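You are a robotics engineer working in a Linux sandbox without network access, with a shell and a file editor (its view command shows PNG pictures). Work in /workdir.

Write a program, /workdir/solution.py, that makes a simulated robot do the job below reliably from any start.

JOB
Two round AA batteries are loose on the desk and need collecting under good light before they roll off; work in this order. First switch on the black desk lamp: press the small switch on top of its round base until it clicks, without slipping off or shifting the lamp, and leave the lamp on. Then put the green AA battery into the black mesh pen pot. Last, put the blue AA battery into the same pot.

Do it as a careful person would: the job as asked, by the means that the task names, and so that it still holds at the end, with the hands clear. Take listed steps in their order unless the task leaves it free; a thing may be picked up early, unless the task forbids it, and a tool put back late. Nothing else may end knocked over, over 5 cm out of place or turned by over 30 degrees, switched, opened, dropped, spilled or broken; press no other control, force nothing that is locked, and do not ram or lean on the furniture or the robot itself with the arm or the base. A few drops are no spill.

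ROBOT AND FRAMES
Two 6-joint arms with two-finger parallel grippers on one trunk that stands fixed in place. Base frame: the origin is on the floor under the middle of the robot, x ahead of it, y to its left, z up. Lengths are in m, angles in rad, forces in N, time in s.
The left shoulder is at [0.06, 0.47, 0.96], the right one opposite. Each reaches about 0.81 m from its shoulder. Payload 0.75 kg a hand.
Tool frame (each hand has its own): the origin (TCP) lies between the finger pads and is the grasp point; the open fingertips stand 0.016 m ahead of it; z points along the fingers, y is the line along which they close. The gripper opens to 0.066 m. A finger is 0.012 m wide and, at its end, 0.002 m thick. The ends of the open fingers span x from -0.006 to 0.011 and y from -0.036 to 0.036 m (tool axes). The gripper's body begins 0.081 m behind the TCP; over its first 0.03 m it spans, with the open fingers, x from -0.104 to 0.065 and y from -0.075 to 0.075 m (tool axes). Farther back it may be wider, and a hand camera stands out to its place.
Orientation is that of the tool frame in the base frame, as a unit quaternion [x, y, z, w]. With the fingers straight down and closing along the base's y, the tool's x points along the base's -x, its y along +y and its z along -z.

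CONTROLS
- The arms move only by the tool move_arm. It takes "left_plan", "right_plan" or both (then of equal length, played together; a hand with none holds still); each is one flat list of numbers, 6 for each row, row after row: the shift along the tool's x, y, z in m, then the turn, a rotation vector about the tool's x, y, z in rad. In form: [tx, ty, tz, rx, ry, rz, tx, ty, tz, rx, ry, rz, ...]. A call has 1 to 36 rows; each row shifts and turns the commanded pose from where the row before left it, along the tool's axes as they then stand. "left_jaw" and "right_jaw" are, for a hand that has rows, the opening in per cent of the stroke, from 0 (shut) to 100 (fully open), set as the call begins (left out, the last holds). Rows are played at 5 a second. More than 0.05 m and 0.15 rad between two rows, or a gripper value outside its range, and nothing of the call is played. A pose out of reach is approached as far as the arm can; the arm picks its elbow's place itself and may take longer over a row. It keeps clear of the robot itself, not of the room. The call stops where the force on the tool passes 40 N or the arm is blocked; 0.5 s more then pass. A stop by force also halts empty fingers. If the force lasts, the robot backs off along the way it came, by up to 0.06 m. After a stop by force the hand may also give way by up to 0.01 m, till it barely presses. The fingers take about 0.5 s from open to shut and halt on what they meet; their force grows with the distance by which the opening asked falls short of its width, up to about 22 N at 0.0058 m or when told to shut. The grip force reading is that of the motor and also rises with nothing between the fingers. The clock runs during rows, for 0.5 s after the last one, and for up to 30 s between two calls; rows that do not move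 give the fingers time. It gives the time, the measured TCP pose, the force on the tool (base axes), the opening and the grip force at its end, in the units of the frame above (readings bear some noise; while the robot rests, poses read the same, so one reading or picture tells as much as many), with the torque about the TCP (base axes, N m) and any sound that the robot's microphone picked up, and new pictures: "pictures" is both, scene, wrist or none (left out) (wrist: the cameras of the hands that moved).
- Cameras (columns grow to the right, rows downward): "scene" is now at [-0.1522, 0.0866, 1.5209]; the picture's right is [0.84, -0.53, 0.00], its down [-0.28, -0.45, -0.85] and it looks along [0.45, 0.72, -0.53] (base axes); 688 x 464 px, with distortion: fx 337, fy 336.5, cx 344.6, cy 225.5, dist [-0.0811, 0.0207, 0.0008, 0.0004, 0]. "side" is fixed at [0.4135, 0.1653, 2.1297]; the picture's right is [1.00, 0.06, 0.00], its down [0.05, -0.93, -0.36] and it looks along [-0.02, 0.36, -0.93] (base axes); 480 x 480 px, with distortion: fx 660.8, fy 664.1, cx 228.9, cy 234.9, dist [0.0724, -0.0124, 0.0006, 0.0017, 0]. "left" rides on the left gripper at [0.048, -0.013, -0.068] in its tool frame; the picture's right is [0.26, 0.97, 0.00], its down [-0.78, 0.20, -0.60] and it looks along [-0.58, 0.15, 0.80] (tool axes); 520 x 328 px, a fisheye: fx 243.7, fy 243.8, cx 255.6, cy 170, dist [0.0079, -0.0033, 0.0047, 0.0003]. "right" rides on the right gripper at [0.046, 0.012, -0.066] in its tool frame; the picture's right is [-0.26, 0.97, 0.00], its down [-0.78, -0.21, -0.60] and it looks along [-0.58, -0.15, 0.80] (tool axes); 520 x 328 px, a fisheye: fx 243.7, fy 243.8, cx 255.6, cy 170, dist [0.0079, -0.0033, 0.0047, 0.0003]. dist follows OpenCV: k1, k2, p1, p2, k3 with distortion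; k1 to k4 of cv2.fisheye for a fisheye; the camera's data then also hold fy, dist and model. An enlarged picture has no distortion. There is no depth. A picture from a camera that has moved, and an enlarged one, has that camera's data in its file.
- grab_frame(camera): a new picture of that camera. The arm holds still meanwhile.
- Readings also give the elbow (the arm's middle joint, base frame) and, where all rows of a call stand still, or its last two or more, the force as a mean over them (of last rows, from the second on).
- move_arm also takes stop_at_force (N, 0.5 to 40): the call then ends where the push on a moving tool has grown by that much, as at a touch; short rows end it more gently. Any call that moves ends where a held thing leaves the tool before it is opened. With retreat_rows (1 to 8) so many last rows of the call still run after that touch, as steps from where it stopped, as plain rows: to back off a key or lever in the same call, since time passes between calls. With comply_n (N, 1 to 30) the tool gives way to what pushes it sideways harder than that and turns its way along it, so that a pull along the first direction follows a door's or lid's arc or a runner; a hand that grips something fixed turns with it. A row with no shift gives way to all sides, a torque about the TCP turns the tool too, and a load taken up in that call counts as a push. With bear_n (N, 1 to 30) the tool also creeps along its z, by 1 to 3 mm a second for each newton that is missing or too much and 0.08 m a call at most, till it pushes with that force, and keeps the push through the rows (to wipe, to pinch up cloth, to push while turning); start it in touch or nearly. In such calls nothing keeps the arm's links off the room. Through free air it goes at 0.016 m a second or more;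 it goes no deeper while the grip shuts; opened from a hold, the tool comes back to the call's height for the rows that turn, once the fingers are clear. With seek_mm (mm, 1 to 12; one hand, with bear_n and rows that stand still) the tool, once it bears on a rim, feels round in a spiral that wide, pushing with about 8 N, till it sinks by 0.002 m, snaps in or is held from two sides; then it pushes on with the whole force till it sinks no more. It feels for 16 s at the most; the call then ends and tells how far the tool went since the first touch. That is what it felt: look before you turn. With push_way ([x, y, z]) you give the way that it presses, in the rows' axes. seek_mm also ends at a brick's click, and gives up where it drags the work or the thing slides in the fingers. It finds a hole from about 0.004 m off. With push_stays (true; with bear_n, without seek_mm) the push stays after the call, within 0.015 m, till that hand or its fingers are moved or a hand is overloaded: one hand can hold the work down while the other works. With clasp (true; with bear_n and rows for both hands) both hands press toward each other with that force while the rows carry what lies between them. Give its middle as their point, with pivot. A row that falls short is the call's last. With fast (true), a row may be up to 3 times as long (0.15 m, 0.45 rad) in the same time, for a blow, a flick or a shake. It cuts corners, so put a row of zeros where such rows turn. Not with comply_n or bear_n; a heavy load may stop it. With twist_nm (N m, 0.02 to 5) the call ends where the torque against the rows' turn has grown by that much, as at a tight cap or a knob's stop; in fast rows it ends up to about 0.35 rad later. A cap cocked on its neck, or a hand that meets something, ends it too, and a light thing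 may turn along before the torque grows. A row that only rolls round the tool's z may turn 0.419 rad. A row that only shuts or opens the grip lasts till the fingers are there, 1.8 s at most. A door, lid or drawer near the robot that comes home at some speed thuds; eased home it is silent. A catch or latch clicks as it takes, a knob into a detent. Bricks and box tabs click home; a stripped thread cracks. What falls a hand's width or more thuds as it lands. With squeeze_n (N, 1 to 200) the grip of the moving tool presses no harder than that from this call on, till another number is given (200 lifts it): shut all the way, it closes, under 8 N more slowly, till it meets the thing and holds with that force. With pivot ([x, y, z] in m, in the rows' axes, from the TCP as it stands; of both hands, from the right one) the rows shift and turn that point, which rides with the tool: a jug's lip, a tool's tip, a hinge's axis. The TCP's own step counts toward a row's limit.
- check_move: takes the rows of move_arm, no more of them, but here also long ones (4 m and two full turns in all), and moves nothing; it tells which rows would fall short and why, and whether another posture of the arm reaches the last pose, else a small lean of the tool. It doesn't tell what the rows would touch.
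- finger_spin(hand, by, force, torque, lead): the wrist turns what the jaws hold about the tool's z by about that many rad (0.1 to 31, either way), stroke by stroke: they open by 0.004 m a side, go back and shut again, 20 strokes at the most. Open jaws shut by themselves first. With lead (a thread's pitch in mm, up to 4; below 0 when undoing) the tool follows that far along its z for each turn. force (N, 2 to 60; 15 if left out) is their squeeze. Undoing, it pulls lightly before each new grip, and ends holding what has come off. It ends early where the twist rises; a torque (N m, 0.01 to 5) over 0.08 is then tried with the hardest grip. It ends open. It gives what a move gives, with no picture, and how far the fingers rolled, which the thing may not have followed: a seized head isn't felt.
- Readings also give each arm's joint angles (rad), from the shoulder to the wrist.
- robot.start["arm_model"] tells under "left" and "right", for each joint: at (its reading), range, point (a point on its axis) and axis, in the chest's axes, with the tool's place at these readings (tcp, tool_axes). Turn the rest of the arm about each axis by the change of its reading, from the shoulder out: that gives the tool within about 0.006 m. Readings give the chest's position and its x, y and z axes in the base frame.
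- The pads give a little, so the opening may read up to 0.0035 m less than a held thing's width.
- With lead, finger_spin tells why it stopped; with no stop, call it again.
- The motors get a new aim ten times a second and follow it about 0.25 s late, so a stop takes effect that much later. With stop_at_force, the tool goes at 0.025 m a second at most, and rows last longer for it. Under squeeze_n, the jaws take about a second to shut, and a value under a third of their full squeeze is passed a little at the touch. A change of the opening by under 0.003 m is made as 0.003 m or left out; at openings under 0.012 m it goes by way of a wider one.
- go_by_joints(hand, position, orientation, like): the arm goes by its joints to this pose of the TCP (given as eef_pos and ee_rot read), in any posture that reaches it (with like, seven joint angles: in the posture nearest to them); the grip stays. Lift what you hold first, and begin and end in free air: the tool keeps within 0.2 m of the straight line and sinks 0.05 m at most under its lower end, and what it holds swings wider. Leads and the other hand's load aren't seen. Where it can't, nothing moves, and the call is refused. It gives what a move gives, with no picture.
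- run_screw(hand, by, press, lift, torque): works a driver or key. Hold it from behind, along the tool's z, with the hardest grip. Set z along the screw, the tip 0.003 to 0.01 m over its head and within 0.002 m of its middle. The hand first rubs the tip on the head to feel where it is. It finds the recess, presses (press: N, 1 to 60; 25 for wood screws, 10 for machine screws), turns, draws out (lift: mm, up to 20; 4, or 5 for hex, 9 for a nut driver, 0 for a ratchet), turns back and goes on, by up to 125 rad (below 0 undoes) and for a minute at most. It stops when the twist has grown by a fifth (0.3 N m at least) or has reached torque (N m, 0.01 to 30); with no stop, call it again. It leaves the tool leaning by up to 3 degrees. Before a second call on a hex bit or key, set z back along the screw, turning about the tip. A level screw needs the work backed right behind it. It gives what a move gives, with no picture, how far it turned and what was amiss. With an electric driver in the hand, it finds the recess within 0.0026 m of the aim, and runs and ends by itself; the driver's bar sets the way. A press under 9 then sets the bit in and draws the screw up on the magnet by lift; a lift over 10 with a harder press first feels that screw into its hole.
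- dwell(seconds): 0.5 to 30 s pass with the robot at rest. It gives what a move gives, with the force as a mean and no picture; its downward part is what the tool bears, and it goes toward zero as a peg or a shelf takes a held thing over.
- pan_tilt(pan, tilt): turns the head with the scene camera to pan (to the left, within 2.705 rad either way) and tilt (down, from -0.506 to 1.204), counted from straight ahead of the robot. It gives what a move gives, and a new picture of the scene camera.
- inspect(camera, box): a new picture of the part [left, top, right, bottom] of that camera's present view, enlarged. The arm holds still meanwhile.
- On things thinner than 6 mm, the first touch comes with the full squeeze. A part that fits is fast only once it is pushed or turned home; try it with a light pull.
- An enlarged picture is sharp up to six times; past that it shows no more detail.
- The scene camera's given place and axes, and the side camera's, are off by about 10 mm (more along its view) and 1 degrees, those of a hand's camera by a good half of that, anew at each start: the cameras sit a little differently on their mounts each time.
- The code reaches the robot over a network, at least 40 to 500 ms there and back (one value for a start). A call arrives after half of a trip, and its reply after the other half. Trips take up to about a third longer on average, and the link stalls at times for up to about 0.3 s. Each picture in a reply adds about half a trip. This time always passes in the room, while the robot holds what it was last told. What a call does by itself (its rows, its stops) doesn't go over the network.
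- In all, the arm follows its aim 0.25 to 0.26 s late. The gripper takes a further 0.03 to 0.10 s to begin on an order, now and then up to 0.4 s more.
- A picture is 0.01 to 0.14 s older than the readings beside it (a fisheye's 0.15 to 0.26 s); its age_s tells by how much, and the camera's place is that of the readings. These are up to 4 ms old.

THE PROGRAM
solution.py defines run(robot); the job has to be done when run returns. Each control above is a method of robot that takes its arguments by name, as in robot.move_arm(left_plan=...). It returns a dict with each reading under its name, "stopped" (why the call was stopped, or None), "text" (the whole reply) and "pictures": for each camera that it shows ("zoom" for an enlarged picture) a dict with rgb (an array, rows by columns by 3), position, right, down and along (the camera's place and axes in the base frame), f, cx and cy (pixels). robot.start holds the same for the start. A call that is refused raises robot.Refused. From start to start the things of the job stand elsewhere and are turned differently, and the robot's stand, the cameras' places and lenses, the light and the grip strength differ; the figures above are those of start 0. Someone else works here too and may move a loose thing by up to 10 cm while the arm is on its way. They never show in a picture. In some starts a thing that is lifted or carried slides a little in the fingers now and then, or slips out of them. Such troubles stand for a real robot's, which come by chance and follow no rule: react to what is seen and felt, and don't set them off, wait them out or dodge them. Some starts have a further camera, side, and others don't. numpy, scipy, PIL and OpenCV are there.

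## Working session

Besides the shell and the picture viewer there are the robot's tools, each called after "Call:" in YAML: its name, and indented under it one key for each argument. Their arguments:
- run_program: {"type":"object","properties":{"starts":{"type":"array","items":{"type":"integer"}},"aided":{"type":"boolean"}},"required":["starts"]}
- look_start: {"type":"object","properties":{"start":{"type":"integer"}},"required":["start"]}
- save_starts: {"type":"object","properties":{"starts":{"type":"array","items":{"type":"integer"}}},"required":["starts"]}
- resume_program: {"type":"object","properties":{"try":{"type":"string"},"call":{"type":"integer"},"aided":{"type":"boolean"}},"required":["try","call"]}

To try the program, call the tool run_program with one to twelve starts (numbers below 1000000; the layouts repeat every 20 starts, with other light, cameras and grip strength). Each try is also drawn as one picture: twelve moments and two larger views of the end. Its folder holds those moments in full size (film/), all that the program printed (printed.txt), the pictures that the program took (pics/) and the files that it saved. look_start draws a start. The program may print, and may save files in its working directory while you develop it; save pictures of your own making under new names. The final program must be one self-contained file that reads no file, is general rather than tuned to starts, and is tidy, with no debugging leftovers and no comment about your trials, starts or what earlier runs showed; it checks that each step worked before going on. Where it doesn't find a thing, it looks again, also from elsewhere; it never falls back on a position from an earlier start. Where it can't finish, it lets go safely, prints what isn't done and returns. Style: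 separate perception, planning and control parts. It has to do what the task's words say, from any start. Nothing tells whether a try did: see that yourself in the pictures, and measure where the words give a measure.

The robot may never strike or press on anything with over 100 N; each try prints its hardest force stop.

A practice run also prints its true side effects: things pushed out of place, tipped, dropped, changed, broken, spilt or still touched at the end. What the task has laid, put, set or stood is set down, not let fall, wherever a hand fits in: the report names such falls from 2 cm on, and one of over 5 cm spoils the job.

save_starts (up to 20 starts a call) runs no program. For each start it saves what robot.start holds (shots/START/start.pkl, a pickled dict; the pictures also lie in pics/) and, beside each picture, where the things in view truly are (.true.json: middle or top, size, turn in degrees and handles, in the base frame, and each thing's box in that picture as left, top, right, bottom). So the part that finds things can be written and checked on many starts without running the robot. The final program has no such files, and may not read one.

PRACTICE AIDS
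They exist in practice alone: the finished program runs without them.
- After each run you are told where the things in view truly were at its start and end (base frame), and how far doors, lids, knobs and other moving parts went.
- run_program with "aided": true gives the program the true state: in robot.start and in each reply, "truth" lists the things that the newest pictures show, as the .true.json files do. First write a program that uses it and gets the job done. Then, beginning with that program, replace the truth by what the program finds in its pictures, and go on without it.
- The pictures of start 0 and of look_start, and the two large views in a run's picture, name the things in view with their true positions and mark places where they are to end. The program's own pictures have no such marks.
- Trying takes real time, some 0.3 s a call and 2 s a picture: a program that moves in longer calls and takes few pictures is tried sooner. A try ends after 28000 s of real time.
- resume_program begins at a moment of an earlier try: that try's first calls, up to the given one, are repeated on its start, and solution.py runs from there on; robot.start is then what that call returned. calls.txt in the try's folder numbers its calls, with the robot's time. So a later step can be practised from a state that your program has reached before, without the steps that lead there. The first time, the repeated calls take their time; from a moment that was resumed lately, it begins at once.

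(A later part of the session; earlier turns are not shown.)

```bash
cd /workdir && cat exp14.py; cat build.py; grep -c "^press" runs/048_start127/debug.txt; grep "^press" runs/048_start127/debug.txt | head -60
```

```text
COUNT = 120
OVER = 2


def run(robot):
    job = Job(robot)
    job.take_stock()
    random = np.random.default_rng(2)
    arm, plan = job.approach("the lamp's switch", lambda: plan_press(job.scene, job.shoulders))
    button = job.scene.lamp.button
    point = leading_point(plan.axes)
    first = True
    out, ups = {}, {}
    def truth():
        return np.array([t['centre'] for t in robot.last_truth if t['name'] == 'desk lamp switch'][0])
    def tip():
        return (arm.tcp + arm.axes @ point - button) * 1000
    for i in range(COUNT + 1):
        try:
            if i % 4 == 0:
                for doubt, step in ((0.04, plan.hover), (0.015, 0.013 * UP), (0.012, 0.011 * UP))[2 * (not first):]:
                    view = arm.look()
                    seen = find_button(view, button, doubt)
                    if seen is not None:
                        arm.correct(view, seen, button)
                    arm.settle(plan.tcp + step, plan.axes, within=0.003)
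                if not first:
                    out[style].append("|%d " % round(1000 * np.linalg.norm(truth() - was)))
                first, was = False, truth()
            if i == COUNT:
                break
            style = i // 4 % 3
            tcp = plan.tcp - 0.001 * UP + np.r_[random.uniform(-0.001, 0.001, 2), 0]
            path = arm.line_to(tcp, plan.axes, CREEP)
            down = arm.lead(path, arm.aim - arm.joints)
            newton = point_slopes(arm.shoulder, path[-1], point) @ -UP / JOINT_STIFFNESS
            outer = newton * [0, 0, 1, 1, 1, 1]
            inner = newton - outer
            arm.play(down)
            force = 0
            while "click" not in arm.heard and force < 10:
                force += 1
                arm.play([down[-1] + force * newton], 1)
            arm.play([down[-1] + (force + OVER) * newton], 1)
            low = tip()
            eased = path[-1] + arm.bias + np.where(newton < 0, *arm.lags(path[-1]))
            if style == 0:
                arm.play([down[-1]] + [eased - f * outer for f in (0, 2, 4, 6)])
            elif style == 1:
                arm.play([eased - 4 * inner - f * outer for f in (0, 2, 4, 6)])
            else:
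                arm.play([eased - 7 * inner - f * outer for f in (0, 1, 2, 3)])
            up, again = tip(), "click" in arm.heard
            n = 0
            while tip()[2] < 2 and n < 6:
                n += 1
                arm.play([arm.aim - 2 * outer], 1)
            print("press", style, force, 'low', low.round(1), 'up', up.round(1), n, tip().round(1), arm.force)
            out.setdefault(style, []).append("C" if again else str(n) if n else ".")
            ups.setdefault(style, []).append(up)
            arm.settle(plan.tcp + 0.012 * UP, plan.axes, within=0.003)
        except Trouble as t:
            print("Done STOP", style, i)
            arm.slide(plan.tcp + 0.012 * UP, plan.axes)
    for s, r in out.items():
        print("Done", s, "".join(r), np.median(ups[s], 0).round(1))
import sys,glob,re
args=sys.argv[1:]; dev='-d' in args; extra=[a for a in args if a.endswith('.py')]
s=''.join(open(f).read() for f in sorted(glob.glob('src/*.py'))+extra if 'debug' not in f).rstrip('\n')+'\n'
if dev:
    s=re.sub(r'(?m)^( *)if DEBUG: ',r'\1',s)
    s+=open('devlog.py').read()
else: s=re.sub(r'(?m)^ *if DEBUG: .*\n','',s)
open('solution.py','w').write(s); compile(s,'solution.py','exec'); print(len(s.splitlines()),'lines')
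120
press 0 4 low [-0.1 -3.4 -4.8] up [5.4 2.4 6.8] 0 [5.4 2.4 6.8] [-2.8, -0.8, -7.1]
press 0 4 low [ 0.7 -2.9 -4.6] up [5.7 3.3 7.4] 0 [5.7 3.3 7.4] [-1.2, -1.6, -5.5]
press 0 2 low [-1.2 -0.9 -4.5] up [ 1.2  2.4 -0.4] 3 [2.5 4.6 2.4] [-12.2, -6.7, -5.9]
press 0 10 low [-3.8 -5.7 -7.8] up [3.7 4.3 4.6] 0 [3.7 4.3 4.6] [-2.2, -1.2, -6.5]
press 1 10 low [ -4.9  -6.1 -11.2] up [4.4 4.2 9.6] 0 [4.4 4.2 9.6] [-1.1, -1.0, -7.4]
press 1 10 low [ -3.4  -6.3 -11.5] up [ 4.7  5.  10.1] 0 [ 4.7  5.  10.1] [-4.2, -0.6, -6.1]
press 1 10 low [ -4.2  -5.1 -11.3] up [4.4 5.3 8.9] 0 [4.4 5.3 8.9] [-1.8, -2.5, -6.8]
press 1 10 low [ -4.7  -7.3 -11.3] up [ 4.5  4.5 10.3] 0 [ 4.5  4.5 10.3] [-2.3, -0.3, -8.5]
press 2 7 low [ -3.1  -4.  -11.6] up [4.5 3.2 9. ] 0 [4.5 3.2 9. ] [-0.2, -0.8, -6.2]
press 2 10 low [ -4.2  -5.1 -11.4] up [4.  4.2 9.9] 0 [4.  4.2 9.9] [-2.3, -1.1, -7.2]
press 2 10 low [ -5.1  -4.4 -11.4] up [2.9 4.  9.7] 0 [2.9 4.  9.7] [-3.5, -0.8, -8.4]
press 2 10 low [ -1.6  -5.2 -11.6] up [5.1 3.5 9.4] 0 [5.1 3.5 9.4] [-3.0, -1.6, -6.6]
press 0 7 low [ -3.1  -3.1 -11.4] up [4.4 5.6 6.9] 0 [4.4 5.6 6.9] [-0.6, -2.5, -7.2]
press 0 10 low [ -3.1  -6.1 -11.6] up [5.3 4.1 6.9] 0 [5.3 4.1 6.9] [-2.6, -3.0, -5.7]
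press 0 10 low [ -6.3  -6.6 -11.3] up [4.8 3.6 6.2] 0 [4.8 3.6 6.2] [-1.9, -0.9, -8.8]
press 0 10 low [ -7.1  -4.8 -11.1] up [4.3 4.9 4.3] 0 [4.3 4.9 4.3] [-2.9, -1.4, -7.3]
press 1 10 low [ -2.2  -6.3 -12. ] up [ 7.1  3.5 10.4] 0 [ 7.1  3.5 10.4] [-0.2, -1.3, -6.4]
press 1 10 low [ -5.2  -6.2 -11.6] up [4.5 3.5 9.6] 0 [4.5 3.5 9.6] [-2.8, -1.7, -7.3]
press 1 10 low [ -3.   -4.9 -11.7] up [ 5.2  6.4 10.2] 0 [ 5.2  6.4 10.2] [-4.0, -0.6, -4.8]
press 1 10 low [ -2.   -6.2 -12.1] up [5.6 4.1 9.1] 0 [5.6 4.1 9.1] [-2.1, -1.6, -7.5]
press 2 10 low [ -3.3  -5.1 -11.5] up [4.9 4.3 9.3] 0 [4.9 4.3 9.3] [-2.5, -0.8, -7.1]
press 2 10 low [ -4.7  -6.  -11.8] up [ 3.4  3.  10.1] 0 [ 3.4  3.  10.1] [-3.1, -1.1, -5.8]
press 2 10 low [ -4.1  -8.1 -11.8] up [4.2 0.4 7.5] 0 [4.2 0.4 7.5] [-0.5, -2.1, -7.3]
press 2 10 low [ -4.1  -4.9 -11.5] up [2.1 3.5 8.7] 0 [2.1 3.5 8.7] [-3.6, -1.2, -7.7]
press 0 5 low [-3.1 -3.8 -9.9] up [4.3 3.5 5.2] 0 [4.3 3.5 5.2] [-2.6, -2.5, -6.3]
press 0 10 low [ -4.6  -5.  -10.6] up [3.2 5.  6.9] 0 [3.2 5.  6.9] [-3.9, -0.6, -6.0]
press 0 5 low [ 0.1 -2.9 -7.9] up [6.5 4.9 6.7] 0 [6.5 4.9 6.7] [-2.6, -2.6, -5.1]
press 0 4 low [-2.3 -0.8 -7.4] up [3.3 5.7 4.7] 0 [3.3 5.7 4.7] [-0.7, -0.9, -6.7]
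press 1 4 low [-1.6 -0.7 -7.6] up [4.4 6.2 7.6] 0 [4.4 6.2 7.6] [-2.7, -0.5, -7.1]
press 1 10 low [ -3.7  -8.3 -11.6] up [6.1 2.3 8.3] 0 [6.1 2.3 8.3] [-2.3, -1.9, -6.9]
press 1 10 low [ -5.9  -4.9 -11.5] up [4.8 4.8 9.9] 0 [4.8 4.8 9.9] [-3.5, -0.4, -7.5]
press 1 10 low [ -6.4  -6.8 -11.4] up [4.5 4.3 8.5] 0 [4.5 4.3 8.5] [-2.6, -0.7, -7.5]
press 2 5 low [ -4.5  -2.2 -11. ] up [3.6 2.7 8.5] 0 [3.6 2.7 8.5] [-2.7, -2.4, -7.7]
press 2 10 low [ -5.1  -4.7 -11.1] up [3.9 3.3 7.9] 0 [3.9 3.3 7.9] [-1.6, -3.0, -7.2]
press 2 10 low [ -3.9  -5.5 -11.2] up [5.5 2.5 9.6] 0 [5.5 2.5 9.6] [-3.6, -3.3, -6.3]
press 2 10 low [ -4.1  -4.  -11.1] up [ 6.7  4.1 10.3] 0 [ 6.7  4.1 10.3] [1.8, 0.5, -7.2]
press 0 10 low [ -2.   -6.6 -11.8] up [5.7 3.8 6.2] 0 [5.7 3.8 6.2] [0.3, -1.0, -6.8]
press 0 10 low [ -4.5  -4.5 -11.7] up [4.1 4.9 6.3] 0 [4.1 4.9 6.3] [-2.7, -0.8, -6.2]
press 0 10 low [ -3.5  -5.4 -11.8] up [4.8 3.4 6.6] 0 [4.8 3.4 6.6] [-3.4, -0.5, -8.1]
press 0 10 low [ -3.9  -4.3 -11.7] up [4.7 4.7 5.7] 0 [4.7 4.7 5.7] [-2.2, -1.3, -7.9]
press 1 10 low [ -6.8  -7.6 -10.5] up [4.8 3.4 9.4] 0 [4.8 3.4 9.4] [-2.0, -1.3, -6.3]
press 1 5 low [ -2.   -4.7 -10.6] up [6.9 3.2 7. ] 0 [6.9 3.2 7. ] [-2.7, -1.6, -8.7]
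press 1 10 low [ -6.2  -6.3 -10.5] up [5.4 4.4 9.9] 0 [5.4 4.4 9.9] [-2.2, -1.9, -8.1]
press 1 10 low [ -3.6  -4.4 -10.6] up [5.9 4.7 8.7] 0 [5.9 4.7 8.7] [-2.4, -1.2, -7.5]
press 2 10 low [ -7.   -6.8 -10.9] up [2.2 2.4 9.5] 0 [2.2 2.4 9.5] [-3.3, -0.4, -6.8]
press 2 10 low [ -1.1  -6.9 -11.3] up [ 7.2  2.3 10.4] 0 [ 7.2  2.3 10.4] [-2.6, -2.3, -7.7]
press 2 10 low [ -6.2  -7.2 -11.1] up [4.2 1.9 8.7] 0 [4.2 1.9 8.7] [-2.2, -2.1, -7.7]
press 2 10 low [ -7.7  -5.5 -10.9] up [3.8 3.2 9.1] 0 [3.8 3.2 9.1] [-2.2, -0.9, -6.7]
press 0 4 low [-0.2 -4.3 -7.3] up [6.3 0.5 2.9] 0 [6.3 0.5 2.9] [-2.5, -2.6, -6.2]
press 0 10 low [-4.7 -6.6 -9.8] up [4.9 3.4 6.2] 0 [4.9 3.4 6.2] [-2.1, -1.6, -7.4]
press 0 10 low [-6.8 -7.  -9.8] up [4.3 3.  5.2] 0 [4.3 3.  5.2] [-2.8, -1.7, -8.1]
press 0 4 low [-2.1 -3.8 -7.3] up [5.2 2.1 5.5] 0 [5.2 2.1 5.5] [-2.5, -2.6, -6.5]
press 1 4 low [ 0.  -3.5 -6.9] up [7.5 3.2 8.2] 0 [7.5 3.2 8.2] [-2.1, -2.6, -6.9]
press 1 10 low [ -8.8  -6.4 -10.2] up [3.9 3.5 9.5] 0 [3.9 3.5 9.5] [-4.8, -1.0, -7.4]
press 1 4 low [-4.1 -3.4 -9.2] up [5.5 5.1 9.2] 0 [5.5 5.1 9.2] [-2.5, -1.5, -5.4]
press 1 10 low [ -4.6  -5.3 -10.4] up [5.5 4.2 8.6] 0 [5.5 4.2 8.6] [-3.3, -2.4, -7.1]
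press 2 10 low [ -3.7  -7.1 -11.4] up [5.8 0.9 7.8] 0 [5.8 0.9 7.8] [0.0, -1.3, -6.1]
press 2 5 low [-2.5 -2.4 -8.5] up [ 4.8  4.9 11. ] 0 [ 4.8  4.9 11. ] [-3.6, -2.3, -5.7]
press 2 10 low [ -4.4  -6.8 -11.6] up [5.3 1.3 8.2] 0 [5.3 1.3 8.2] [-1.6, -1.9, -7.5]
press 2 6 low [ -3.6  -4.4 -11.2] up [5.2 4.7 9.7] 0 [5.2 4.7 9.7] [-2.9, -0.9, -6.4]
```

```bash
cd /workdir && for s in 121 120 127 69; do echo == $s; grep -h "^Done" runs/048_start$s/debug.txt runs/048_start$s/printed.txt | sort -u; grep "^press" runs/048_start$s/debug.txt | awk '{print $3}' | tr '\n' ' '; echo; done; grep -n -m12 "offsets\|^press" runs/048_start127/debug.txt; sed -n 1,200p src/14_lamp.py
```

```text
== 121
Done 0 ....|0 ....|0 ....|0 ....|0 ..1|3 ..34|6 ....|3 ...|3 ...|15 ....|0  [3.3 3.5 5.7]
Done 1 ....|0 ...3|4 ....|0 ....|0 ....|0 2...|8 ....|4 ....|2 ..21|15 ....|0  [5.1 4.  9.2]
Done 2 .4.|7 ....|0 ....|0 ....|0 ....|0 ....|6 ....|1 ....|4 ....|0 ....|1  [ 5.2  2.2 10. ]
Done STOP 0 50
Done STOP 0 85
Done STOP 0 96
Done STOP 2 11
1 5 5 3 4 3 5 4 3 5 4 2 5 3 4 5 4 5 4 1 4 2 4 4 2 5 6 5 3 2 5 2 5 4 5 4 5 4 5 3 4 4 3 2 6 3 5 3 3 7 4 3 6 4 4 4 4 4 2 4 2 5 0 4 3 6 2 2 0 0 0 0 0 0 0 0 1 0 0 5 0 0 0 1 0 0 4 6 3 0 1 3 1 0 0 6 8 6 0 1 2 0 2 3 5 2 4 4 1 1 2 2 2 2 3 2 
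== 120
Done 0 ....|0 ....|0 ....|1 ....|0 ....|0 ....|0 ....|0 ....|0 ....|0 ....|0  [3.8 4.8 9.2]
Done 1 ....|0 ....|0 ....|0 ....|0 ....|0 ....|0 ....|0 ....|0 ....|0 ....|0  [ 5.3  4.8 13.6]
Done 2 ....|0 ....|0 ....|0 ....|0 ....|0 ....|1 ....|0 ....|0 ....|0 ....|0  [ 5.2  2.  13.1]
1 4 3 2 4 2 2 4 4 4 3 4 3 3 2 3 2 2 2 3 4 3 3 3 3 2 4 2 4 3 2 3 3 3 3 3 4 4 3 3 3 5 3 3 2 4 2 3 2 3 3 3 4 3 3 4 4 5 4 3 2 3 4 2 4 4 3 3 2 4 4 5 1 2 3 3 3 3 3 4 3 2 3 3 3 2 4 3 4 4 4 3 3 3 3 3 3 2 3 2 4 4 3 3 2 3 3 3 3 3 3 1 4 3 4 3 3 2 2 2 
== 127
Done 0 ..3.|7 ....|0 ....|1 ....|0 ....|0 ....|1 ....|0 ....|0 ....|1 ....|0  [4.7 3.6 5.6]
Done 1 ....|0 ....|0 ....|0 ....|1 ....|1 ....|0 ....|0 ....|0 ....|0 ....|1  [5.4 4.4 9.2]
Done 2 ....|0 ....|0 ....|0 ....|0 ....|0 ....|1 ....|2 ....|1 ....|0 ....|1  [4.7 3.1 9.1]
4 4 2 10 10 10 10 10 7 10 10 10 7 10 10 10 10 10 10 10 10 10 10 10 5 10 5 4 4 10 10 10 5 10 10 10 10 10 10 10 10 5 10 10 10 10 10 10 4 10 10 4 4 10 4 10 10 5 10 6 10 10 10 6 10 6 10 10 5 10 10 6 10 10 10 10 10 10 10 10 4 5 10 5 10 10 10 10 10 7 10 10 6 10 6 6 10 10 10 10 10 10 10 10 6 7 6 10 5 10 5 6 10 5 10 10 4 4 10 10 
== 69
Done 0 ....|0 ....|0 ....|2 ..1.|2 ....|2 ....|0 ....|0 ....|0 ....|2 ....|1  [6.2 4.4 6.5]
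Done 1 ....|0 ....|1 ....|1 ....|1 ....|0 ....|0 ....|2 ....|0 ....|1 ....|0  [7.4 4.6 9.7]
Done 2 ....|1 ....|0 ....|0 ....|1 ....|0 ..2.|4 ....|0 ....|0 ....|2 ....|1  [5.7 3.  9.6]
3 2 4 1 5 5 4 4 5 5 6 5 5 4 4 5 5 2 4 5 5 6 5 5 7 6 6 7 8 10 10 10 5 10 10 6 6 5 6 6 4 6 5 5 4 6 10 6 10 6 7 10 6 10 6 10 4 5 5 6 5 5 6 6 4 5 4 3 4 3 3 4 4 5 4 4 5 6 10 10 5 7 7 10 4 10 5 5 5 4 6 10 5 6 5 4 5 7 10 10 5 10 6 6 6 7 8 10 5 10 6 6 4 10 6 6 10 10 8 7 
31:      offsets [ 0.5  0.6  0.3 -1.1 -0.  -0.1] tcp moved [-6.3  2.  -6.8]
34:      offsets [ 0.9  0.3  0.6 -0.3 -0.5  1. ] tcp moved [-2.   0.9  1.1]
37:      offsets [ 1.   0.2  0.6 -0.5 -0.6  0.8] tcp moved [-0.7  0.4 -0. ]
39:press 0 4 low [-0.1 -3.4 -4.8] up [5.4 2.4 6.8] 0 [5.4 2.4 6.8] [-2.8, -0.8, -7.1]
41:press 0 4 low [ 0.7 -2.9 -4.6] up [5.7 3.3 7.4] 0 [5.7 3.3 7.4] [-1.2, -1.6, -5.5]
43:press 0 2 low [-1.2 -0.9 -4.5] up [ 1.2  2.4 -0.4] 3 [2.5 4.6 2.4] [-12.2, -6.7, -5.9]
45:press 0 10 low [-3.8 -5.7 -7.8] up [3.7 4.3 4.6] 0 [3.7 4.3 4.6] [-2.2, -1.2, -6.5]
48:      offsets [ 1.1  0.4  0.7 -0.8 -1.   0.7] tcp moved [-2.1 -1.  -3.5]
50:press 1 10 low [ -4.9  -6.1 -11.2] up [4.4 4.2 9.6] 0 [4.4 4.2 9.6] [-1.1, -1.0, -7.4]
52:press 1 10 low [ -3.4  -6.3 -11.5] up [ 4.7  5.  10.1] 0 [ 4.7  5.  10.1] [-4.2, -0.6, -6.1]
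54:press 1 10 low [ -4.2  -5.1 -11.3] up [4.4 5.3 8.9] 0 [4.4 5.3 8.9] [-1.8, -2.5, -6.8]
56:press 1 10 low [ -4.7  -7.3 -11.3] up [ 4.5  4.5 10.3] 0 [ 4.5  4.5 10.3] [-2.3, -0.3, -8.5]
def foot_outline(foot, view):
    toward = bearing(view.origin - foot)
    return join(arc(foot, BASE_RADIUS, toward, 1.5, 20),
                arc(foot + BASE_WALL * UP, BASE_RADIUS, toward + np.pi, 1.5, 20))


def button_outline(top, view):
    toward = bearing(view.origin - top)
    return join(arc(top - BUTTON_HEIGHT * UP, BUTTON_RADIUS, toward, 1.35, 20),
                arc(top - 0.0005 * UP, BUTTON_RADIUS, toward, 1.3, 20, -1),
                arc(top, BUTTON_RADIUS, toward + np.pi, 1.3, 12, -1))


def stem_scores(view, foot, yaws):
    """How well the picture shows the lamp's stem and the top of its shade, for each yaw."""
    root, knee, mouth, top = (foot + about(2, yaws) @ part for part in (STEM_FOOT, STEM_KNEE, SHADE_MOUTH, SHADE_TOP))
    outline = join(flanks(view, root, knee, 0.007, 12), flanks(view, (mouth + 2 * top) / 3, top, 0.027, 5))
    return contrast(view, outline, 0.007 * view.pixels_per_m(foot)).mean(-1)


def find_foot(view, places):
    """The lamp's foot: a dark disc with a stem on it. None if there is none."""
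    yaws = np.radians(np.arange(0, 360, 5))
    discs = peaks(places, place_scores(view, foot_outline, places, 1.5), 0.03, 3)
    feet = [(foot, score + stem_scores(view, foot, yaws).max()) for foot, score in discs]
    foot, score = max(feet, key=lambda found: found[1])
    if DEBUG: print('foot', round(score, 2))
    return foot if score > 1.1 else None


def fit_lamp(wide, close, guess):
    """The lamp, turned as its button and its stem tell. None if the close view does not show it."""
    foot, score = fix_place(close, foot_outline, guess, 0.02, 0.005)
    yaws = np.radians(np.arange(-180, 180, 0.5))
    slack = np.column_stack(grid([-0.001, 0, 0.001], [-0.001, 0, 0.001], [0]))
    buttons = foot + about(2, yaws) @ BUTTON + slack[:, None]
    button_scores = contrast(close, button_outline(buttons, close), 1.0).mean(-1).max(0)
    scores = button_scores + stem_scores(wide, foot, yaws)
    if DEBUG: print('lamp', round(score, 2), button_scores[scores.argmax()].round(2), scores.max().round(2), scores[np.abs(wrap(yaws - yaws[scores.argmax()])) > 0.2].max().round(2))
    return Lamp(foot, yaws[scores.argmax()]) if score > 0.5 else None


def find_button(view, guess, doubt):
    """The top of the button from close by; None if it is not within doubt of the guess."""
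    button, score = fix_place(view, button_outline, guess, doubt, 0.0016, 0.7 * doubt)
    if DEBUG: print('    button', ((button - guess) * 1000).round(1), round(score, 2))
    return button if score > 0.45 else None


def is_lit(view, lamp):
    """Whether the desk under the shade has the bulb's warm light, compared with the desk on the far side."""
    patch = np.column_stack(grid(*[np.linspace(-0.07, 0.07, 15)] * 2, [0]))
    values = []
    for middle in (SHADE_MOUTH * [1, 1, 0], SHADE_MOUTH * [1, -1, 0]):
        pixels = view.project(lamp.place(middle + patch - [0.05, 0, 0]))
        column, row = pixels[view.holds(pixels)].round().astype(int).T
        red, _, blue = view.rgb[row, column].T
        values.append(np.median((red - blue) / (red + blue + 1)) if len(red) else np.nan)
    if DEBUG: print('    warmth', round(values[0] - values[1], 3))
    return bool(values[0] - values[1] > 0.06)


def mouth_outline(mouth, view):
    """The outer and the inner edge of the dark band round the pot's mouth, and the wall below it."""
    under, inner = mouth - POT_BAND * UP, POT_RADIUS - POT_RIM
    toward = bearing(view.origin - mouth)
    near = np.arccos(np.minimum(POT_RADIUS / level_distance(view.origin, mouth), 0.5))
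    return join(arc(under, POT_RADIUS, toward, near, 14), arc(mouth, POT_RADIUS, toward + np.pi, np.pi - near, 16),
                arc(mouth, inner, toward, near, 14, -1), arc(under, inner, toward + np.pi, np.pi - near - 0.2, 20, -1),
                flanks(view, mouth - 0.7 * POT_HEIGHT * UP, under, POT_RADIUS - 0.001, 6))


def pot_outline(pot, view):
    toward = bearing(view.origin - pot)
    return join(mouth_outline(pot + POT_HEIGHT * UP, view),
                flanks(view, pot, pot + POT_HEIGHT / 2 * UP, POT_RADIUS - 0.001, 5),
                arc(pot, POT_RADIUS, toward, 1.4, 16), arc(pot + POT_BAND * UP, POT_RADIUS, toward, 1.0, 8, -1))


def mesh_score(view, wiped, mouth):
    """0 to 1 for how plainly dark wires show on the inside of the pot's far wall."""
    wires = cv2.GaussianBlur(wiped.grey - view.grey, (0, 0), 0.001 * view.pixels_per_m(mouth)) / (wiped.grey + 5)
    angle, depth = grid(np.linspace(-2, 2, 30), np.linspace(0.008, 0.03, 5))
    wall = mouth + (POT_RADIUS - POT_RIM / 2) * heading(bearing(mouth - view.origin) + angle) - depth[:, None] * UP
    column, row = np.clip(view.project(wall).round().astype(int), 0, view.size - 1).T
    return min(np.percentile(wires[row, column], 70) / 0.07, 1)


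def find_mouth(view, guess, doubt, least):
    """The middle of the pot's mouth from close by; None unless it is seen best within doubt of the guess."""
    wiped = view.without_wires(guess)
    fits = [fix_place(wiped, mouth_outline, guess, doubt, 0.003, 0.7 * doubt)]
    fits.append(fix_place(wiped, mouth_outline, fits[0][0], 0.05, 0.003))
    (mouth, score), (rival, rival_score) = ((place, fit + 0.2 * mesh_score(view, wiped, place)) for place, fit in fits)
    if DEBUG: print('    rim', ((mouth - guess) * 1000).round(1), round(score, 2), 'rival', ((rival - mouth) * 1000).round(), round(rival_score, 2))
    if score < least or rival_score > score + 0.02 and level_distance(rival, mouth) > 0.012:
        return None
    return mouth
```

```bash
cd /workdir && cat src/00_head.py src/05_things.py; grep -n "def plan_press" -A45 src/30_plan.py; grep -n "def leading_point" -A12 src/30_plan.py
```

```text
"""Switch on the desk lamp, then put the green and the blue AA cell into the pen pot.

Parts: geometry, perception (pictures -> places), planning (places -> poses and
paths), control (poses -> robot calls) and the job itself. Units: m, rad, N.
"""
from copy import copy
from dataclasses import dataclass, field, replace
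from itertools import product

import cv2
import numpy as np
from scipy import ndimage
from scipy.optimize import least_squares
from scipy.spatial.transform import Rotation

# Sizes of the things. The lamp's parts are given from the middle of its foot.
DESK_Z = 0.76
CELL_RADIUS, CELL_LENGTH, CELL_CAP = 0.0071, 0.050, 0.012
COLOUR_CHANNELS = {"green": 1, "blue": 2}
MASK_SHRINKAGE = 0.8  # pixels that a coloured patch loses at its edge
POT_RADIUS, POT_HEIGHT, POT_RIM, POT_BAND = 0.040, 0.098, 0.003, 0.006
MESH_WIRE = 0.0022
BASE_RADIUS, BASE_WALL = 0.085, 0.013
BUTTON, BUTTON_RADIUS, BUTTON_HEIGHT = np.array([0.047, -0.030, 0.025]), 0.0077, 0.0045
STEM_FOOT, STEM_KNEE, STEM_END = np.array([[0, 0, 0.045], [0, 0.045, 0.275], [0, -0.17, 0.41]])
STEM_SPREAD, STEM_RADIUS = np.array([0.009, 0, 0]), 0.0035
LAMP_RODS = [((0, 0, 0.02), (0, 0, 0.04), 0.017), ((0, 0.012, 0.06), (0, 0.033, 0.15), 0.007),
             (STEM_FOOT + STEM_SPREAD, STEM_KNEE + STEM_SPREAD, STEM_RADIUS),
             (STEM_FOOT - STEM_SPREAD, STEM_KNEE - STEM_SPREAD, STEM_RADIUS), (STEM_KNEE, STEM_END, 0.014)]
SHADE_MOUTH, SHADE_TOP = np.array([[0, -0.222, 0.325], [0, -0.188, 0.452]])
SHADE_PROFILE = (0, 0.015, 0.075, 0.13), (0.07, 0.069, 0.031, 0.028)

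# The robot's own deck, and how far from a shoulder the desk can be reached.
DECK_MIDDLE, DECK_HALF = np.array([-0.15, 0, 0.435]), np.array([0.345, 0.66, 0.4])
REACH = 0.74

# A finger in the tool frame: its tip, and how two of its edges run back from there (x, y per m).
TIP_X, TIP_Z, TIP_THICKNESS = (0.0004, 0.0101), 0.016, 0.0019
OUTER_SLOPE, INNER_SLOPE = (0.2055, 0.4232), (-0.3522, 0.0953)
FINGERTIPS, HAND_CAMERA = np.array([np.mean(TIP_X), 0, TIP_Z]), np.array([0.047, 0, -0.067])
FULL_OPENING, RELEASE_PLAY = 0.066, 0.006
GRIP_OFFSET, TIP_GAP = 0.007, 0.001

UP = np.array([0.0, 0.0, 1.0])


class Trouble(Exception):
    """A step did not work out."""


# ------------------------------------------------------------------ geometry

def unit(v):
    return v / np.maximum(np.linalg.norm(v, axis=-1, keepdims=True), 1e-12)


def turn(rotvec):
    return Rotation.from_rotvec(rotvec).as_matrix()


def about(axis, angle):
    """Rotation matrices about axis 0, 1 or 2, for an angle or an array of angles."""
    angle = np.asarray(angle, float)
    i, j = (axis + 1) % 3, (axis + 2) % 3
    m = np.zeros(angle.shape + (3, 3))
    m[..., axis, axis] = 1
    m[..., i, i] = m[..., j, j] = np.cos(angle)
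    m[..., j, i] = np.sin(angle)
    m[..., i, j] = -np.sin(angle)
    return m


def heading(angle):
    """Level unit vectors."""
    return np.stack([np.cos(angle), np.sin(angle), np.zeros_like(angle)], -1)


def bearing(v):
    return np.arctan2(v[..., 1], v[..., 0])


def level_distance(a, b):
    return np.linalg.norm((a - b)[..., :2], axis=-1)


def wrap(angle):
    return (angle + np.pi) % (2 * np.pi) - np.pi


def grid(*values):
    return [v.ravel() for v in np.meshgrid(*values)]


# ------------------------------------------------------------------ the things

@dataclass
class Lamp:
    foot: np.ndarray
    yaw: float

    def place(self, offsets):
        return self.foot + np.asarray(offsets) @ about(2, self.yaw).T

    @property
    def button(self):
        return self.place(BUTTON)


@dataclass
class Cell:
    """A cell; its axis points toward the metal cap."""
    middle: np.ndarray
    axis: np.ndarray

    @property
    def sleeve(self):
        """The middle of the coloured part."""
        return self.middle - CELL_CAP / 2 * self.axis

    @staticmethod
    def with_sleeve(sleeve, axis):
        return Cell(sleeve + CELL_CAP / 2 * axis, axis)

    def points(self, count=7):
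        reach = CELL_LENGTH / 2 - CELL_RADIUS / 2
        return self.middle + np.linspace(-reach, reach, count)[:, None] * self.axis

    def gripped(self, tcp, axes):
        """The cell as it sits in the fingers once they have shut on it at this pose."""
        axis = self.axis @ axes
        squared = axis * ([0, 1, 0] if abs(axis[1]) > 0.7 else [1, 0, 1])
        return Load((self.middle - tcp) @ axes * [1, 0, 1], unit(squared))


class Load(Cell):
    """A cell between the fingers, in the tool frame."""

    @property
    def endwise(self):
        return self.axis[1] != 0

    @property
    def width(self):
        return CELL_LENGTH if self.endwise else 2 * CELL_RADIUS

    def in_base(self, tcp, axes):
        return Cell(tcp + axes @ self.middle, axes @ self.axis)


@dataclass
class Scene:
    """What is known of the desk: the lamp, the middle of the pot's foot, the loose cells,
    and the hand orientations with which the present step has failed."""
    lamp: Lamp = None
    pot: np.ndarray = None
    cells: dict = field(default_factory=dict)
    tried: list = field(default_factory=list)

    @property
    def mouth(self):
        return self.pot + POT_HEIGHT * UP

    def without(self, colour):
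        return replace(self, cells={name: cell for name, cell in self.cells.items() if name != colour})


186:def plan_press(scene, shoulders):
187-    """Shut fingers on the button, the hand leaning so that the arm passes between stem and shade."""
188-    azimuth, lean, roll = map(np.radians, grid(np.arange(0, 360, 2.5), np.arange(35, 51, 2.5),
189-                                               [-100, -85, -70, 70, 85, 100]))
190-    axes = tool_axes(azimuth, lean) @ about(2, roll)
191-    tcp = scene.lamp.button - np.einsum("nij,nj->ni", axes, leading_point(axes))
192-    hover, standoff = 0.027 * UP - 0.008 * axes[..., 0], 0.06 * UP - 0.075 * heading(azimuth)
193-    liking = -0.01 * (lean + np.abs(roll))
194-    return best_of(best_approach(scene, side, shoulder, tcp, axes, hover, standoff, 0.0, liking, 0.035,
195-                                 touch=("desk", "foot")) for side, shoulder in shoulders.items())
196-
197-
198-def best_grasp(scene, side, shoulder, tips, axes, opening, liking):
199-    """Of many poses with the fingers pointing at tips and just touching the desk, the best."""
200-    tcp = tips - axes @ FINGERTIPS
201-    lowest = tcp[:, 2] + (axes[:, 2] @ finger_balls(opening)[:, :3].T).min(1)
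202-    rising = axes[..., 2] / axes[:, 2:, 2]
203-    standoff = 0.125 * rising + 0.02 * axes[..., 0]
204-    return best_approach(scene, side, shoulder, tcp + (DESK_Z + TIP_GAP - lowest)[:, None] * rising, axes,
205-                         0.4 * standoff * UP, standoff, opening, liking + 0.45 * opening, 0.025, 0.004, touch=("desk",))
206-
207-
208-def plan_cross_grasp(scene, side, shoulder, cell):
209-    """A grip across the cell. Off its middle and leaning toward its long end, that end will hang low in the pot.
210-
211-    A wide opening forgives more, but with a lean to the side it leaves the grip shallow.
212-    """
213-    end, pitch, sideways, offset = grid([0, np.pi], np.radians(range(-36, 43, 6)), np.radians(range(-20, 21, 5)),
214-                                        [-0.016, GRIP_OFFSET, 0.016])
215-    axes = tool_axes(bearing(cell.axis) + end, pitch, sideways)
216-    tips = cell.middle + offset[:, None] * heading(bearing(cell.axis) + end)
217-    liking = -0.006 * np.abs(pitch + np.radians(18)) - 0.01 * (offset != GRIP_OFFSET)
218-    return best_of(best_grasp(scene, side, shoulder, tips, axes, opening, liking - 150 * (opening * sideways) ** 2)
219-                   for opening in (0.042, 0.033, 0.026))
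220-
221-
222-def plan_end_grasp(scene, side, shoulder, cell):
223-    """A grip by the two ends, for a cell that lies too close along something."""
224-    flank, pitch = map(np.radians, grid([-90, 90], range(-42, 43, 6)))
225-    axes = tool_axes(bearing(cell.axis) + flank, pitch)
226-    return best_of(best_grasp(scene, side, shoulder, cell.middle, axes, opening, -0.02 * np.abs(pitch))
227-                   for opening in (FULL_OPENING, 0.059))
228-
229-
230-def plan_release(scene, side, shoulder, held, keep_axes=None):
231-    """The cell as deep in the pot as the fingers fit, the hand's camera looking steeply into it."""
181:def leading_point(axes):
182-    """Where the shut fingertips meet the button, in the tool frame: toward their lowest corner."""
183-    return [0.003, 0, TIP_Z] + np.clip(-axes[..., 2, :] / 0.3, -1, 1) * [0.005, TIP_THICKNESS, 0]
184-
185-
186-def plan_press(scene, shoulders):
187-    """Shut fingers on the button, the hand leaning so that the arm passes between stem and shade."""
188-    azimuth, lean, roll = map(np.radians, grid(np.arange(0, 360, 2.5), np.arange(35, 51, 2.5),
189-                                               [-100, -85, -70, 70, 85, 100]))
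190-    axes = tool_axes(azimuth, lean) @ about(2, roll)
191-    tcp = scene.lamp.button - np.einsum("nij,nj->ni", axes, leading_point(axes))
192-    hover, standoff = 0.027 * UP - 0.008 * axes[..., 0], 0.06 * UP - 0.075 * heading(azimuth)
193-    liking = -0.01 * (lean + np.abs(roll))
```

```bash
cd /workdir && grep "offsets\|^press\|button" runs/048_start69/debug.txt | sed -n 1,75p | cut -c1-110; echo; for d in runs/044_*; do echo $d $(grep -h "  press\|lifted" $d/debug.txt | cut -c7-70); done
```

```text
    button [-4.1 -4.3 -3.2] 0.92
      offsets [ 0.1  0.1 -0.3  0.2  0.8  0. ] tcp moved [2.4 2.8 2.9]
    button [-1.5  1.4  1.4] 0.91
      offsets [-0.2  0.3 -0.4 -0.4  1.  -0.6] tcp moved [ 0.9 -1.  -0.6]
    button [-3.3 -0.6  3.7] 0.84
      offsets [-0.2  0.7 -0.8 -0.6  1.  -0.8] tcp moved [ 1.3  0.6 -1.7]
press 0 3 low [-2.4 -0.5 -4. ] up [5.6 4.6 6.5] 0 [5.6 4.6 6.5] [-1.5, -0.7, -6.3]
press 0 2 low [-0.4 -2.7 -3.8] up [6.8 1.8 5.7] 0 [6.8 1.8 5.7] [-0.2, -0.6, -8.9]
press 0 4 low [ 0.4  0.7 -4. ] up [7.5 4.4 5.5] 0 [7.5 4.4 5.5] [-0.9, -2.0, -6.7]
press 0 1 low [-2.6 -3.3 -3.1] up [6.4 1.6 6.6] 0 [6.4 1.6 6.6] [-1.7, -2.3, -8.6]
    button [-5.3 -0.3  5.8] 0.77
      offsets [-0.3  1.3 -1.2 -0.5  1.1 -0.9] tcp moved [ 1.6  0.2 -2.3]
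press 1 5 low [-2.4 -3.9 -6.6] up [ 8.6  4.2 10.2] 0 [ 8.6  4.2 10.2] [-1.6, -1.2, -7.9]
press 1 5 low [-2.2 -2.2 -6.4] up [ 8.5  4.  10.3] 0 [ 8.5  4.  10.3] [-2.5, -1.5, -6.2]
press 1 4 low [-2.1  0.6 -6.4] up [6.1 6.2 8.9] 0 [6.1 6.2 8.9] [-4.0, 0.9, -6.8]
press 1 4 low [-3.4 -3.  -6.6] up [8.2 3.  9.8] 0 [8.2 3.  9.8] [-1.5, -1.3, -7.9]
    button [-1.8  0.1  1.6] 0.73
      offsets [-0.3  1.4 -1.3 -0.4  1.1 -0.9] tcp moved [ 0.6 -0.1 -0.4]
press 2 5 low [-1.3  0.3 -6.4] up [ 5.8  5.1 10.2] 0 [ 5.8  5.1 10.2] [-1.4, -0.1, -6.3]
press 2 5 low [-6.3 -3.9 -9.2] up [ 5.   3.8 10. ] 0 [ 5.   3.8 10. ] [0.8, 1.3, -6.2]
press 2 6 low [-2.3 -1.1 -7.4] up [4.4 3.7 8.5] 0 [4.4 3.7 8.5] [-2.0, 0.9, -7.7]
press 2 5 low [-2.1 -0.8 -7.3] up [6.1 3.7 9.3] 0 [6.1 3.7 9.3] [-2.0, -1.7, -6.1]
    button [ 3.2  0.4 -3.4] 0.92
      offsets [-0.3  1.1 -1.1 -0.4  1.1 -0.9] tcp moved [-0.6 -0.3  0.9]
press 0 5 low [-2.7 -0.5 -6.3] up [6.1 5.6 7.6] 0 [6.1 5.6 7.6] [-4.2, 0.3, -7.3]
press 0 4 low [-1.3 -2.9 -5.7] up [6.4 4.3 5.3] 0 [6.4 4.3 5.3] [-0.9, -1.5, -7.8]
press 0 4 low [-3.2 -4.  -6.8] up [6.9 1.6 5.3] 0 [6.9 1.6 5.3] [-1.3, -1.3, -8.8]
press 0 5 low [-3.4 -0.9 -6.5] up [4.2 5.8 5.8] 0 [4.2 5.8 5.8] [-0.8, -0.2, -7.4]
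    button [0.2 0.1 0. ] 0.84
      offsets [-0.3  1.1 -1.1 -0.4  1.  -0.9] tcp moved [-0.1 -0.1 -0.1]
press 1 5 low [ 0.6 -2.5 -5.7] up [ 9.   4.8 11.1] 0 [ 9.   4.8 11.1] [-1.7, 1.0, -8.0]
press 1 2 low [-1.4 -2.4 -5.7] up [8.2 3.1 8.4] 0 [8.2 3.1 8.4] [-1.7, -1.6, -7.4]
press 1 4 low [-5.3 -3.9 -8.3] up [6.2 4.4 8.7] 0 [6.2 4.4 8.7] [-1.5, -0.3, -8.6]
press 1 5 low [-1.6 -0.2 -6.5] up [8.2 5.8 9.2] 0 [8.2 5.8 9.2] [-1.8, -0.7, -9.0]
    button [ 3.3  1.1 -1.4] 0.9
      offsets [-0.3  1.  -0.9 -0.5  0.8 -0.9] tcp moved [-1.1 -0.9 -0.5]
press 2 5 low [ 0.3 -4.4 -6.4] up [ 5.1  3.5 10.4] 0 [ 5.1  3.5 10.4] [-0.3, 1.3, -7.2]
press 2 6 low [ 0.3 -3.1 -6.4] up [ 8.   2.7 11.9] 0 [ 8.   2.7 11.9] [1.5, -1.2, -5.9]
press 2 5 low [-1.8 -1.4 -6.9] up [5.8 2.5 8.6] 0 [5.8 2.5 8.6] [-1.9, -2.4, -9.1]
press 2 5 low [-2.6 -1.1 -6.9] up [ 6.1  1.7 10.1] 0 [ 6.1  1.7 10.1] [1.5, 0.1, -8.4]
    button [-3.4 -0.2  4.3] 0.77
      offsets [-0.3  1.3 -1.1 -0.3  0.8 -1. ] tcp moved [ 0.5  0.1 -1.5]
press 0 7 low [ -6.5  -2.7 -10.3] up [6.6 5.  6.9] 0 [6.6 5.  6.9] [0.2, -0.9, -9.0]
press 0 6 low [ -4.2  -4.  -10.2] up [6.2 3.8 7.1] 0 [6.2 3.8 7.1] [0.6, -1.2, -8.2]
press 0 6 low [-1.2 -0.1 -8.5] up [6.6 6.2 5.9] 0 [6.6 6.2 5.9] [-1.0, -0.2, -7.9]
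press 0 7 low [-3.1 -1.3 -9.5] up [5.6 6.  5.8] 0 [5.6 6.  5.8] [-2.0, -1.5, -8.0]
    button [-3.1  1.1  4.4] 0.77
      offsets [-0.4  1.6 -1.2 -0.1  0.5 -1.1] tcp moved [ 0.6 -1.1 -1.9]
press 1 8 low [ -3.7  -2.3 -11.9] up [7.6 5.7 9.4] 0 [7.6 5.7 9.4] [-0.6, -0.1, -6.9]
press 1 10 low [ -3.5  -5.9 -12.2] up [6.2 4.6 8.6] 0 [6.2 4.6 8.6] [-1.8, -0.4, -7.8]
press 1 10 low [ -7.1  -5.8 -12.5] up [5.5 6.4 8.3] 0 [5.5 6.4 8.3] [-1.9, 0.2, -7.3]
press 1 10 low [ -3.4  -7.6 -12.4] up [8.5 2.3 9.5] 0 [8.5 2.3 9.5] [-1.5, -1.8, -6.8]
    button [ 6.8  0.9 -8. ] 0.87
      offsets [-0.4  1.1 -1.  -0.2  0.4 -1.2] tcp moved [-0.7 -0.5  2. ]
press 2 5 low [-4.7 -2.8 -9.9] up [4.2 2.6 8.8] 0 [4.2 2.6 8.8] [-1.2, -1.1, -7.1]
press 2 10 low [ -4.4  -5.3 -10.2] up [5.3 1.1 8.3] 0 [5.3 1.1 8.3] [-1.8, -1.4, -7.9]
press 2 10 low [ -6.2  -5.1 -10.2] up [4.8 1.8 9.7] 0 [4.8 1.8 9.7] [-1.2, -3.7, -7.6]
press 2 6 low [-2.9 -1.5 -9.2] up [4.1 4.9 7. ] 0 [4.1 4.9 7. ] [-0.3, 0.5, -8.6]
    button [ 5.8  0.4 -5.5] 0.95
      offsets [-0.4  0.8 -0.7 -0.3  0.4 -1.2] tcp moved [-1.1 -0.2  1.2]
press 0 6 low [-1.7 -2.  -7.4] up [6.8 3.7 6.3] 0 [6.8 3.7 6.3] [-0.6, -2.7, -7.4]
press 0 5 low [-1.9 -1.3 -7.1] up [4.4 4.6 5.1] 0 [4.4 4.6 5.1] [-3.2, -0.2, -8.2]
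press 0 6 low [-0.1 -3.6 -7. ] up [3.8 1.3 0.3] 1 [8.4 4.1 8.3] [-1.0, -0.6, -8.4]
press 0 6 low [-2.4 -0.9 -8. ] up [6.1 4.6 6.1] 0 [6.1 4.6 6.1] [-1.2, -1.4, -7.8]
    button [ 5.8  2.  -4.5] 0.87
      offsets [-0.5  0.5 -0.5 -0.4  0.  -1.2] tcp moved [-1.2 -1.5  0.3]
press 1 4 low [-4.7 -1.1 -8.1] up [5.2 4.7 6.9] 0 [5.2 4.7 6.9] [-2.2, -1.1, -7.4]
press 1 6 low [-2.2 -0.8 -6.9] up [ 7.3  5.7 11.6] 0 [ 7.3  5.7 11.6] [0.8, -0.1, -8.4]
press 1 5 low [-4.3 -3.9 -8.7] up [6.3 3.9 9.3] 0 [6.3 3.9 9.3] [-2.3, -1.4, -8.7]
press 1 5 low [-3.  -0.9 -7.5] up [6.3 4.7 9.7] 0 [6.3 4.7 9.7] [-1.7, -1.4, -7.0]
    button [1.  0.7 0.5] 0.86
      offsets [-0.5  0.5 -0.4 -0.5 -0.1 -1.3] tcp moved [-0.6 -0.6 -0.8]
press 2 4 low [-3.7 -4.2 -9.6] up [5.6 2.8 9.3] 0 [5.6 2.8 9.3] [-2.1, -1.1, -8.4]
press 2 6 low [-0.7 -2.2 -7.5] up [ 7.9  2.7 10.9] 0 [ 7.9  2.7 10.9] [0.0, -0.4, -7.2]
press 2 10 low [-4.5 -5.4 -9.5] up [ 5.5  2.8 10.8] 0 [ 5.5  2.8 10.8] [0.8, -1.3, -6.7]

runs/044_start121 press 3 [ 0.1 -0.4 -2.3] [1.2, 2.1, 7.0] click lifted [5.1 3.2 5.8] [-11.5, -8.4, -5.1]
runs/044_start126 press 1 [0.4 0.1 0.8] [-6.5, -5.5, 5.8] click lifted [2.7 4.4 6.2] [-3.3, -2.7, -5.9]
runs/044_start127 press 3 [ 0.3 -0.9 -2.6] [-8.3, -2.4, 5.1] click lifted [5.1 3.6 5.7] [-4.0, -2.1, -9.1]
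runs/044_start129 press 1 [0.2 1.3 0.1] [-4.0, -1.1, 8.5] click lifted [4.7 3.6 6.5] [-1.2, -1.3, -8.0]
runs/044_start130 press 1 [-1.1 0.1 -1.4] [-3.5, -4.7, 6.7] click lifted [5.7 2.6 6.6] [-3.4, -1.9, -6.7]
runs/044_start131 press 2 [-2.9 -0.1 -2.6] [-1.1, -1.6, 4.3] click lifted [5.1 3.9 5.3] [-2.9, -0.9, -6.3]
runs/044_start133 press 2 [ 0. 1.1 -2.3] [-6.6, -5.4, 5.8] click lifted [3.5 4.5 4. ] [-2.2, -3.0, -6.0]
runs/044_start135 press 4 [ 1.5 -1.8 -2.1] [0.3, 1.5, 4.4] click lifted [4.7 2.4 4.9] [-1.5, 0.0, -7.8]
runs/044_start136 press 2 [-0.2 0.1 -0.3] [-7.7, -7.6, 5.5] click lifted [5. 1.6 5.3] [-0.4, 0.3, -5.2]
runs/044_start140 press 1 [-2.2 1.1 -1. ] [-21.9, 0.5, 6.7] click lifted [1.9 5.8 7.5] [2.2, -0.3, -8.5]
runs/044_start160 press 1 [-1.4 1.4 -1.5] [11.9, -1.4, 3.7] click lifted [ 1.8 5.7 10.4] [-4.5, 1.1, -7.1]
runs/044_start180 press 3 [ 0.9 -1.5 -1. ] [-8.9, 2.7, 5.5] click lifted [ 5.1 4.9 13.7] [-7.3, 0.9, -4.3]
```

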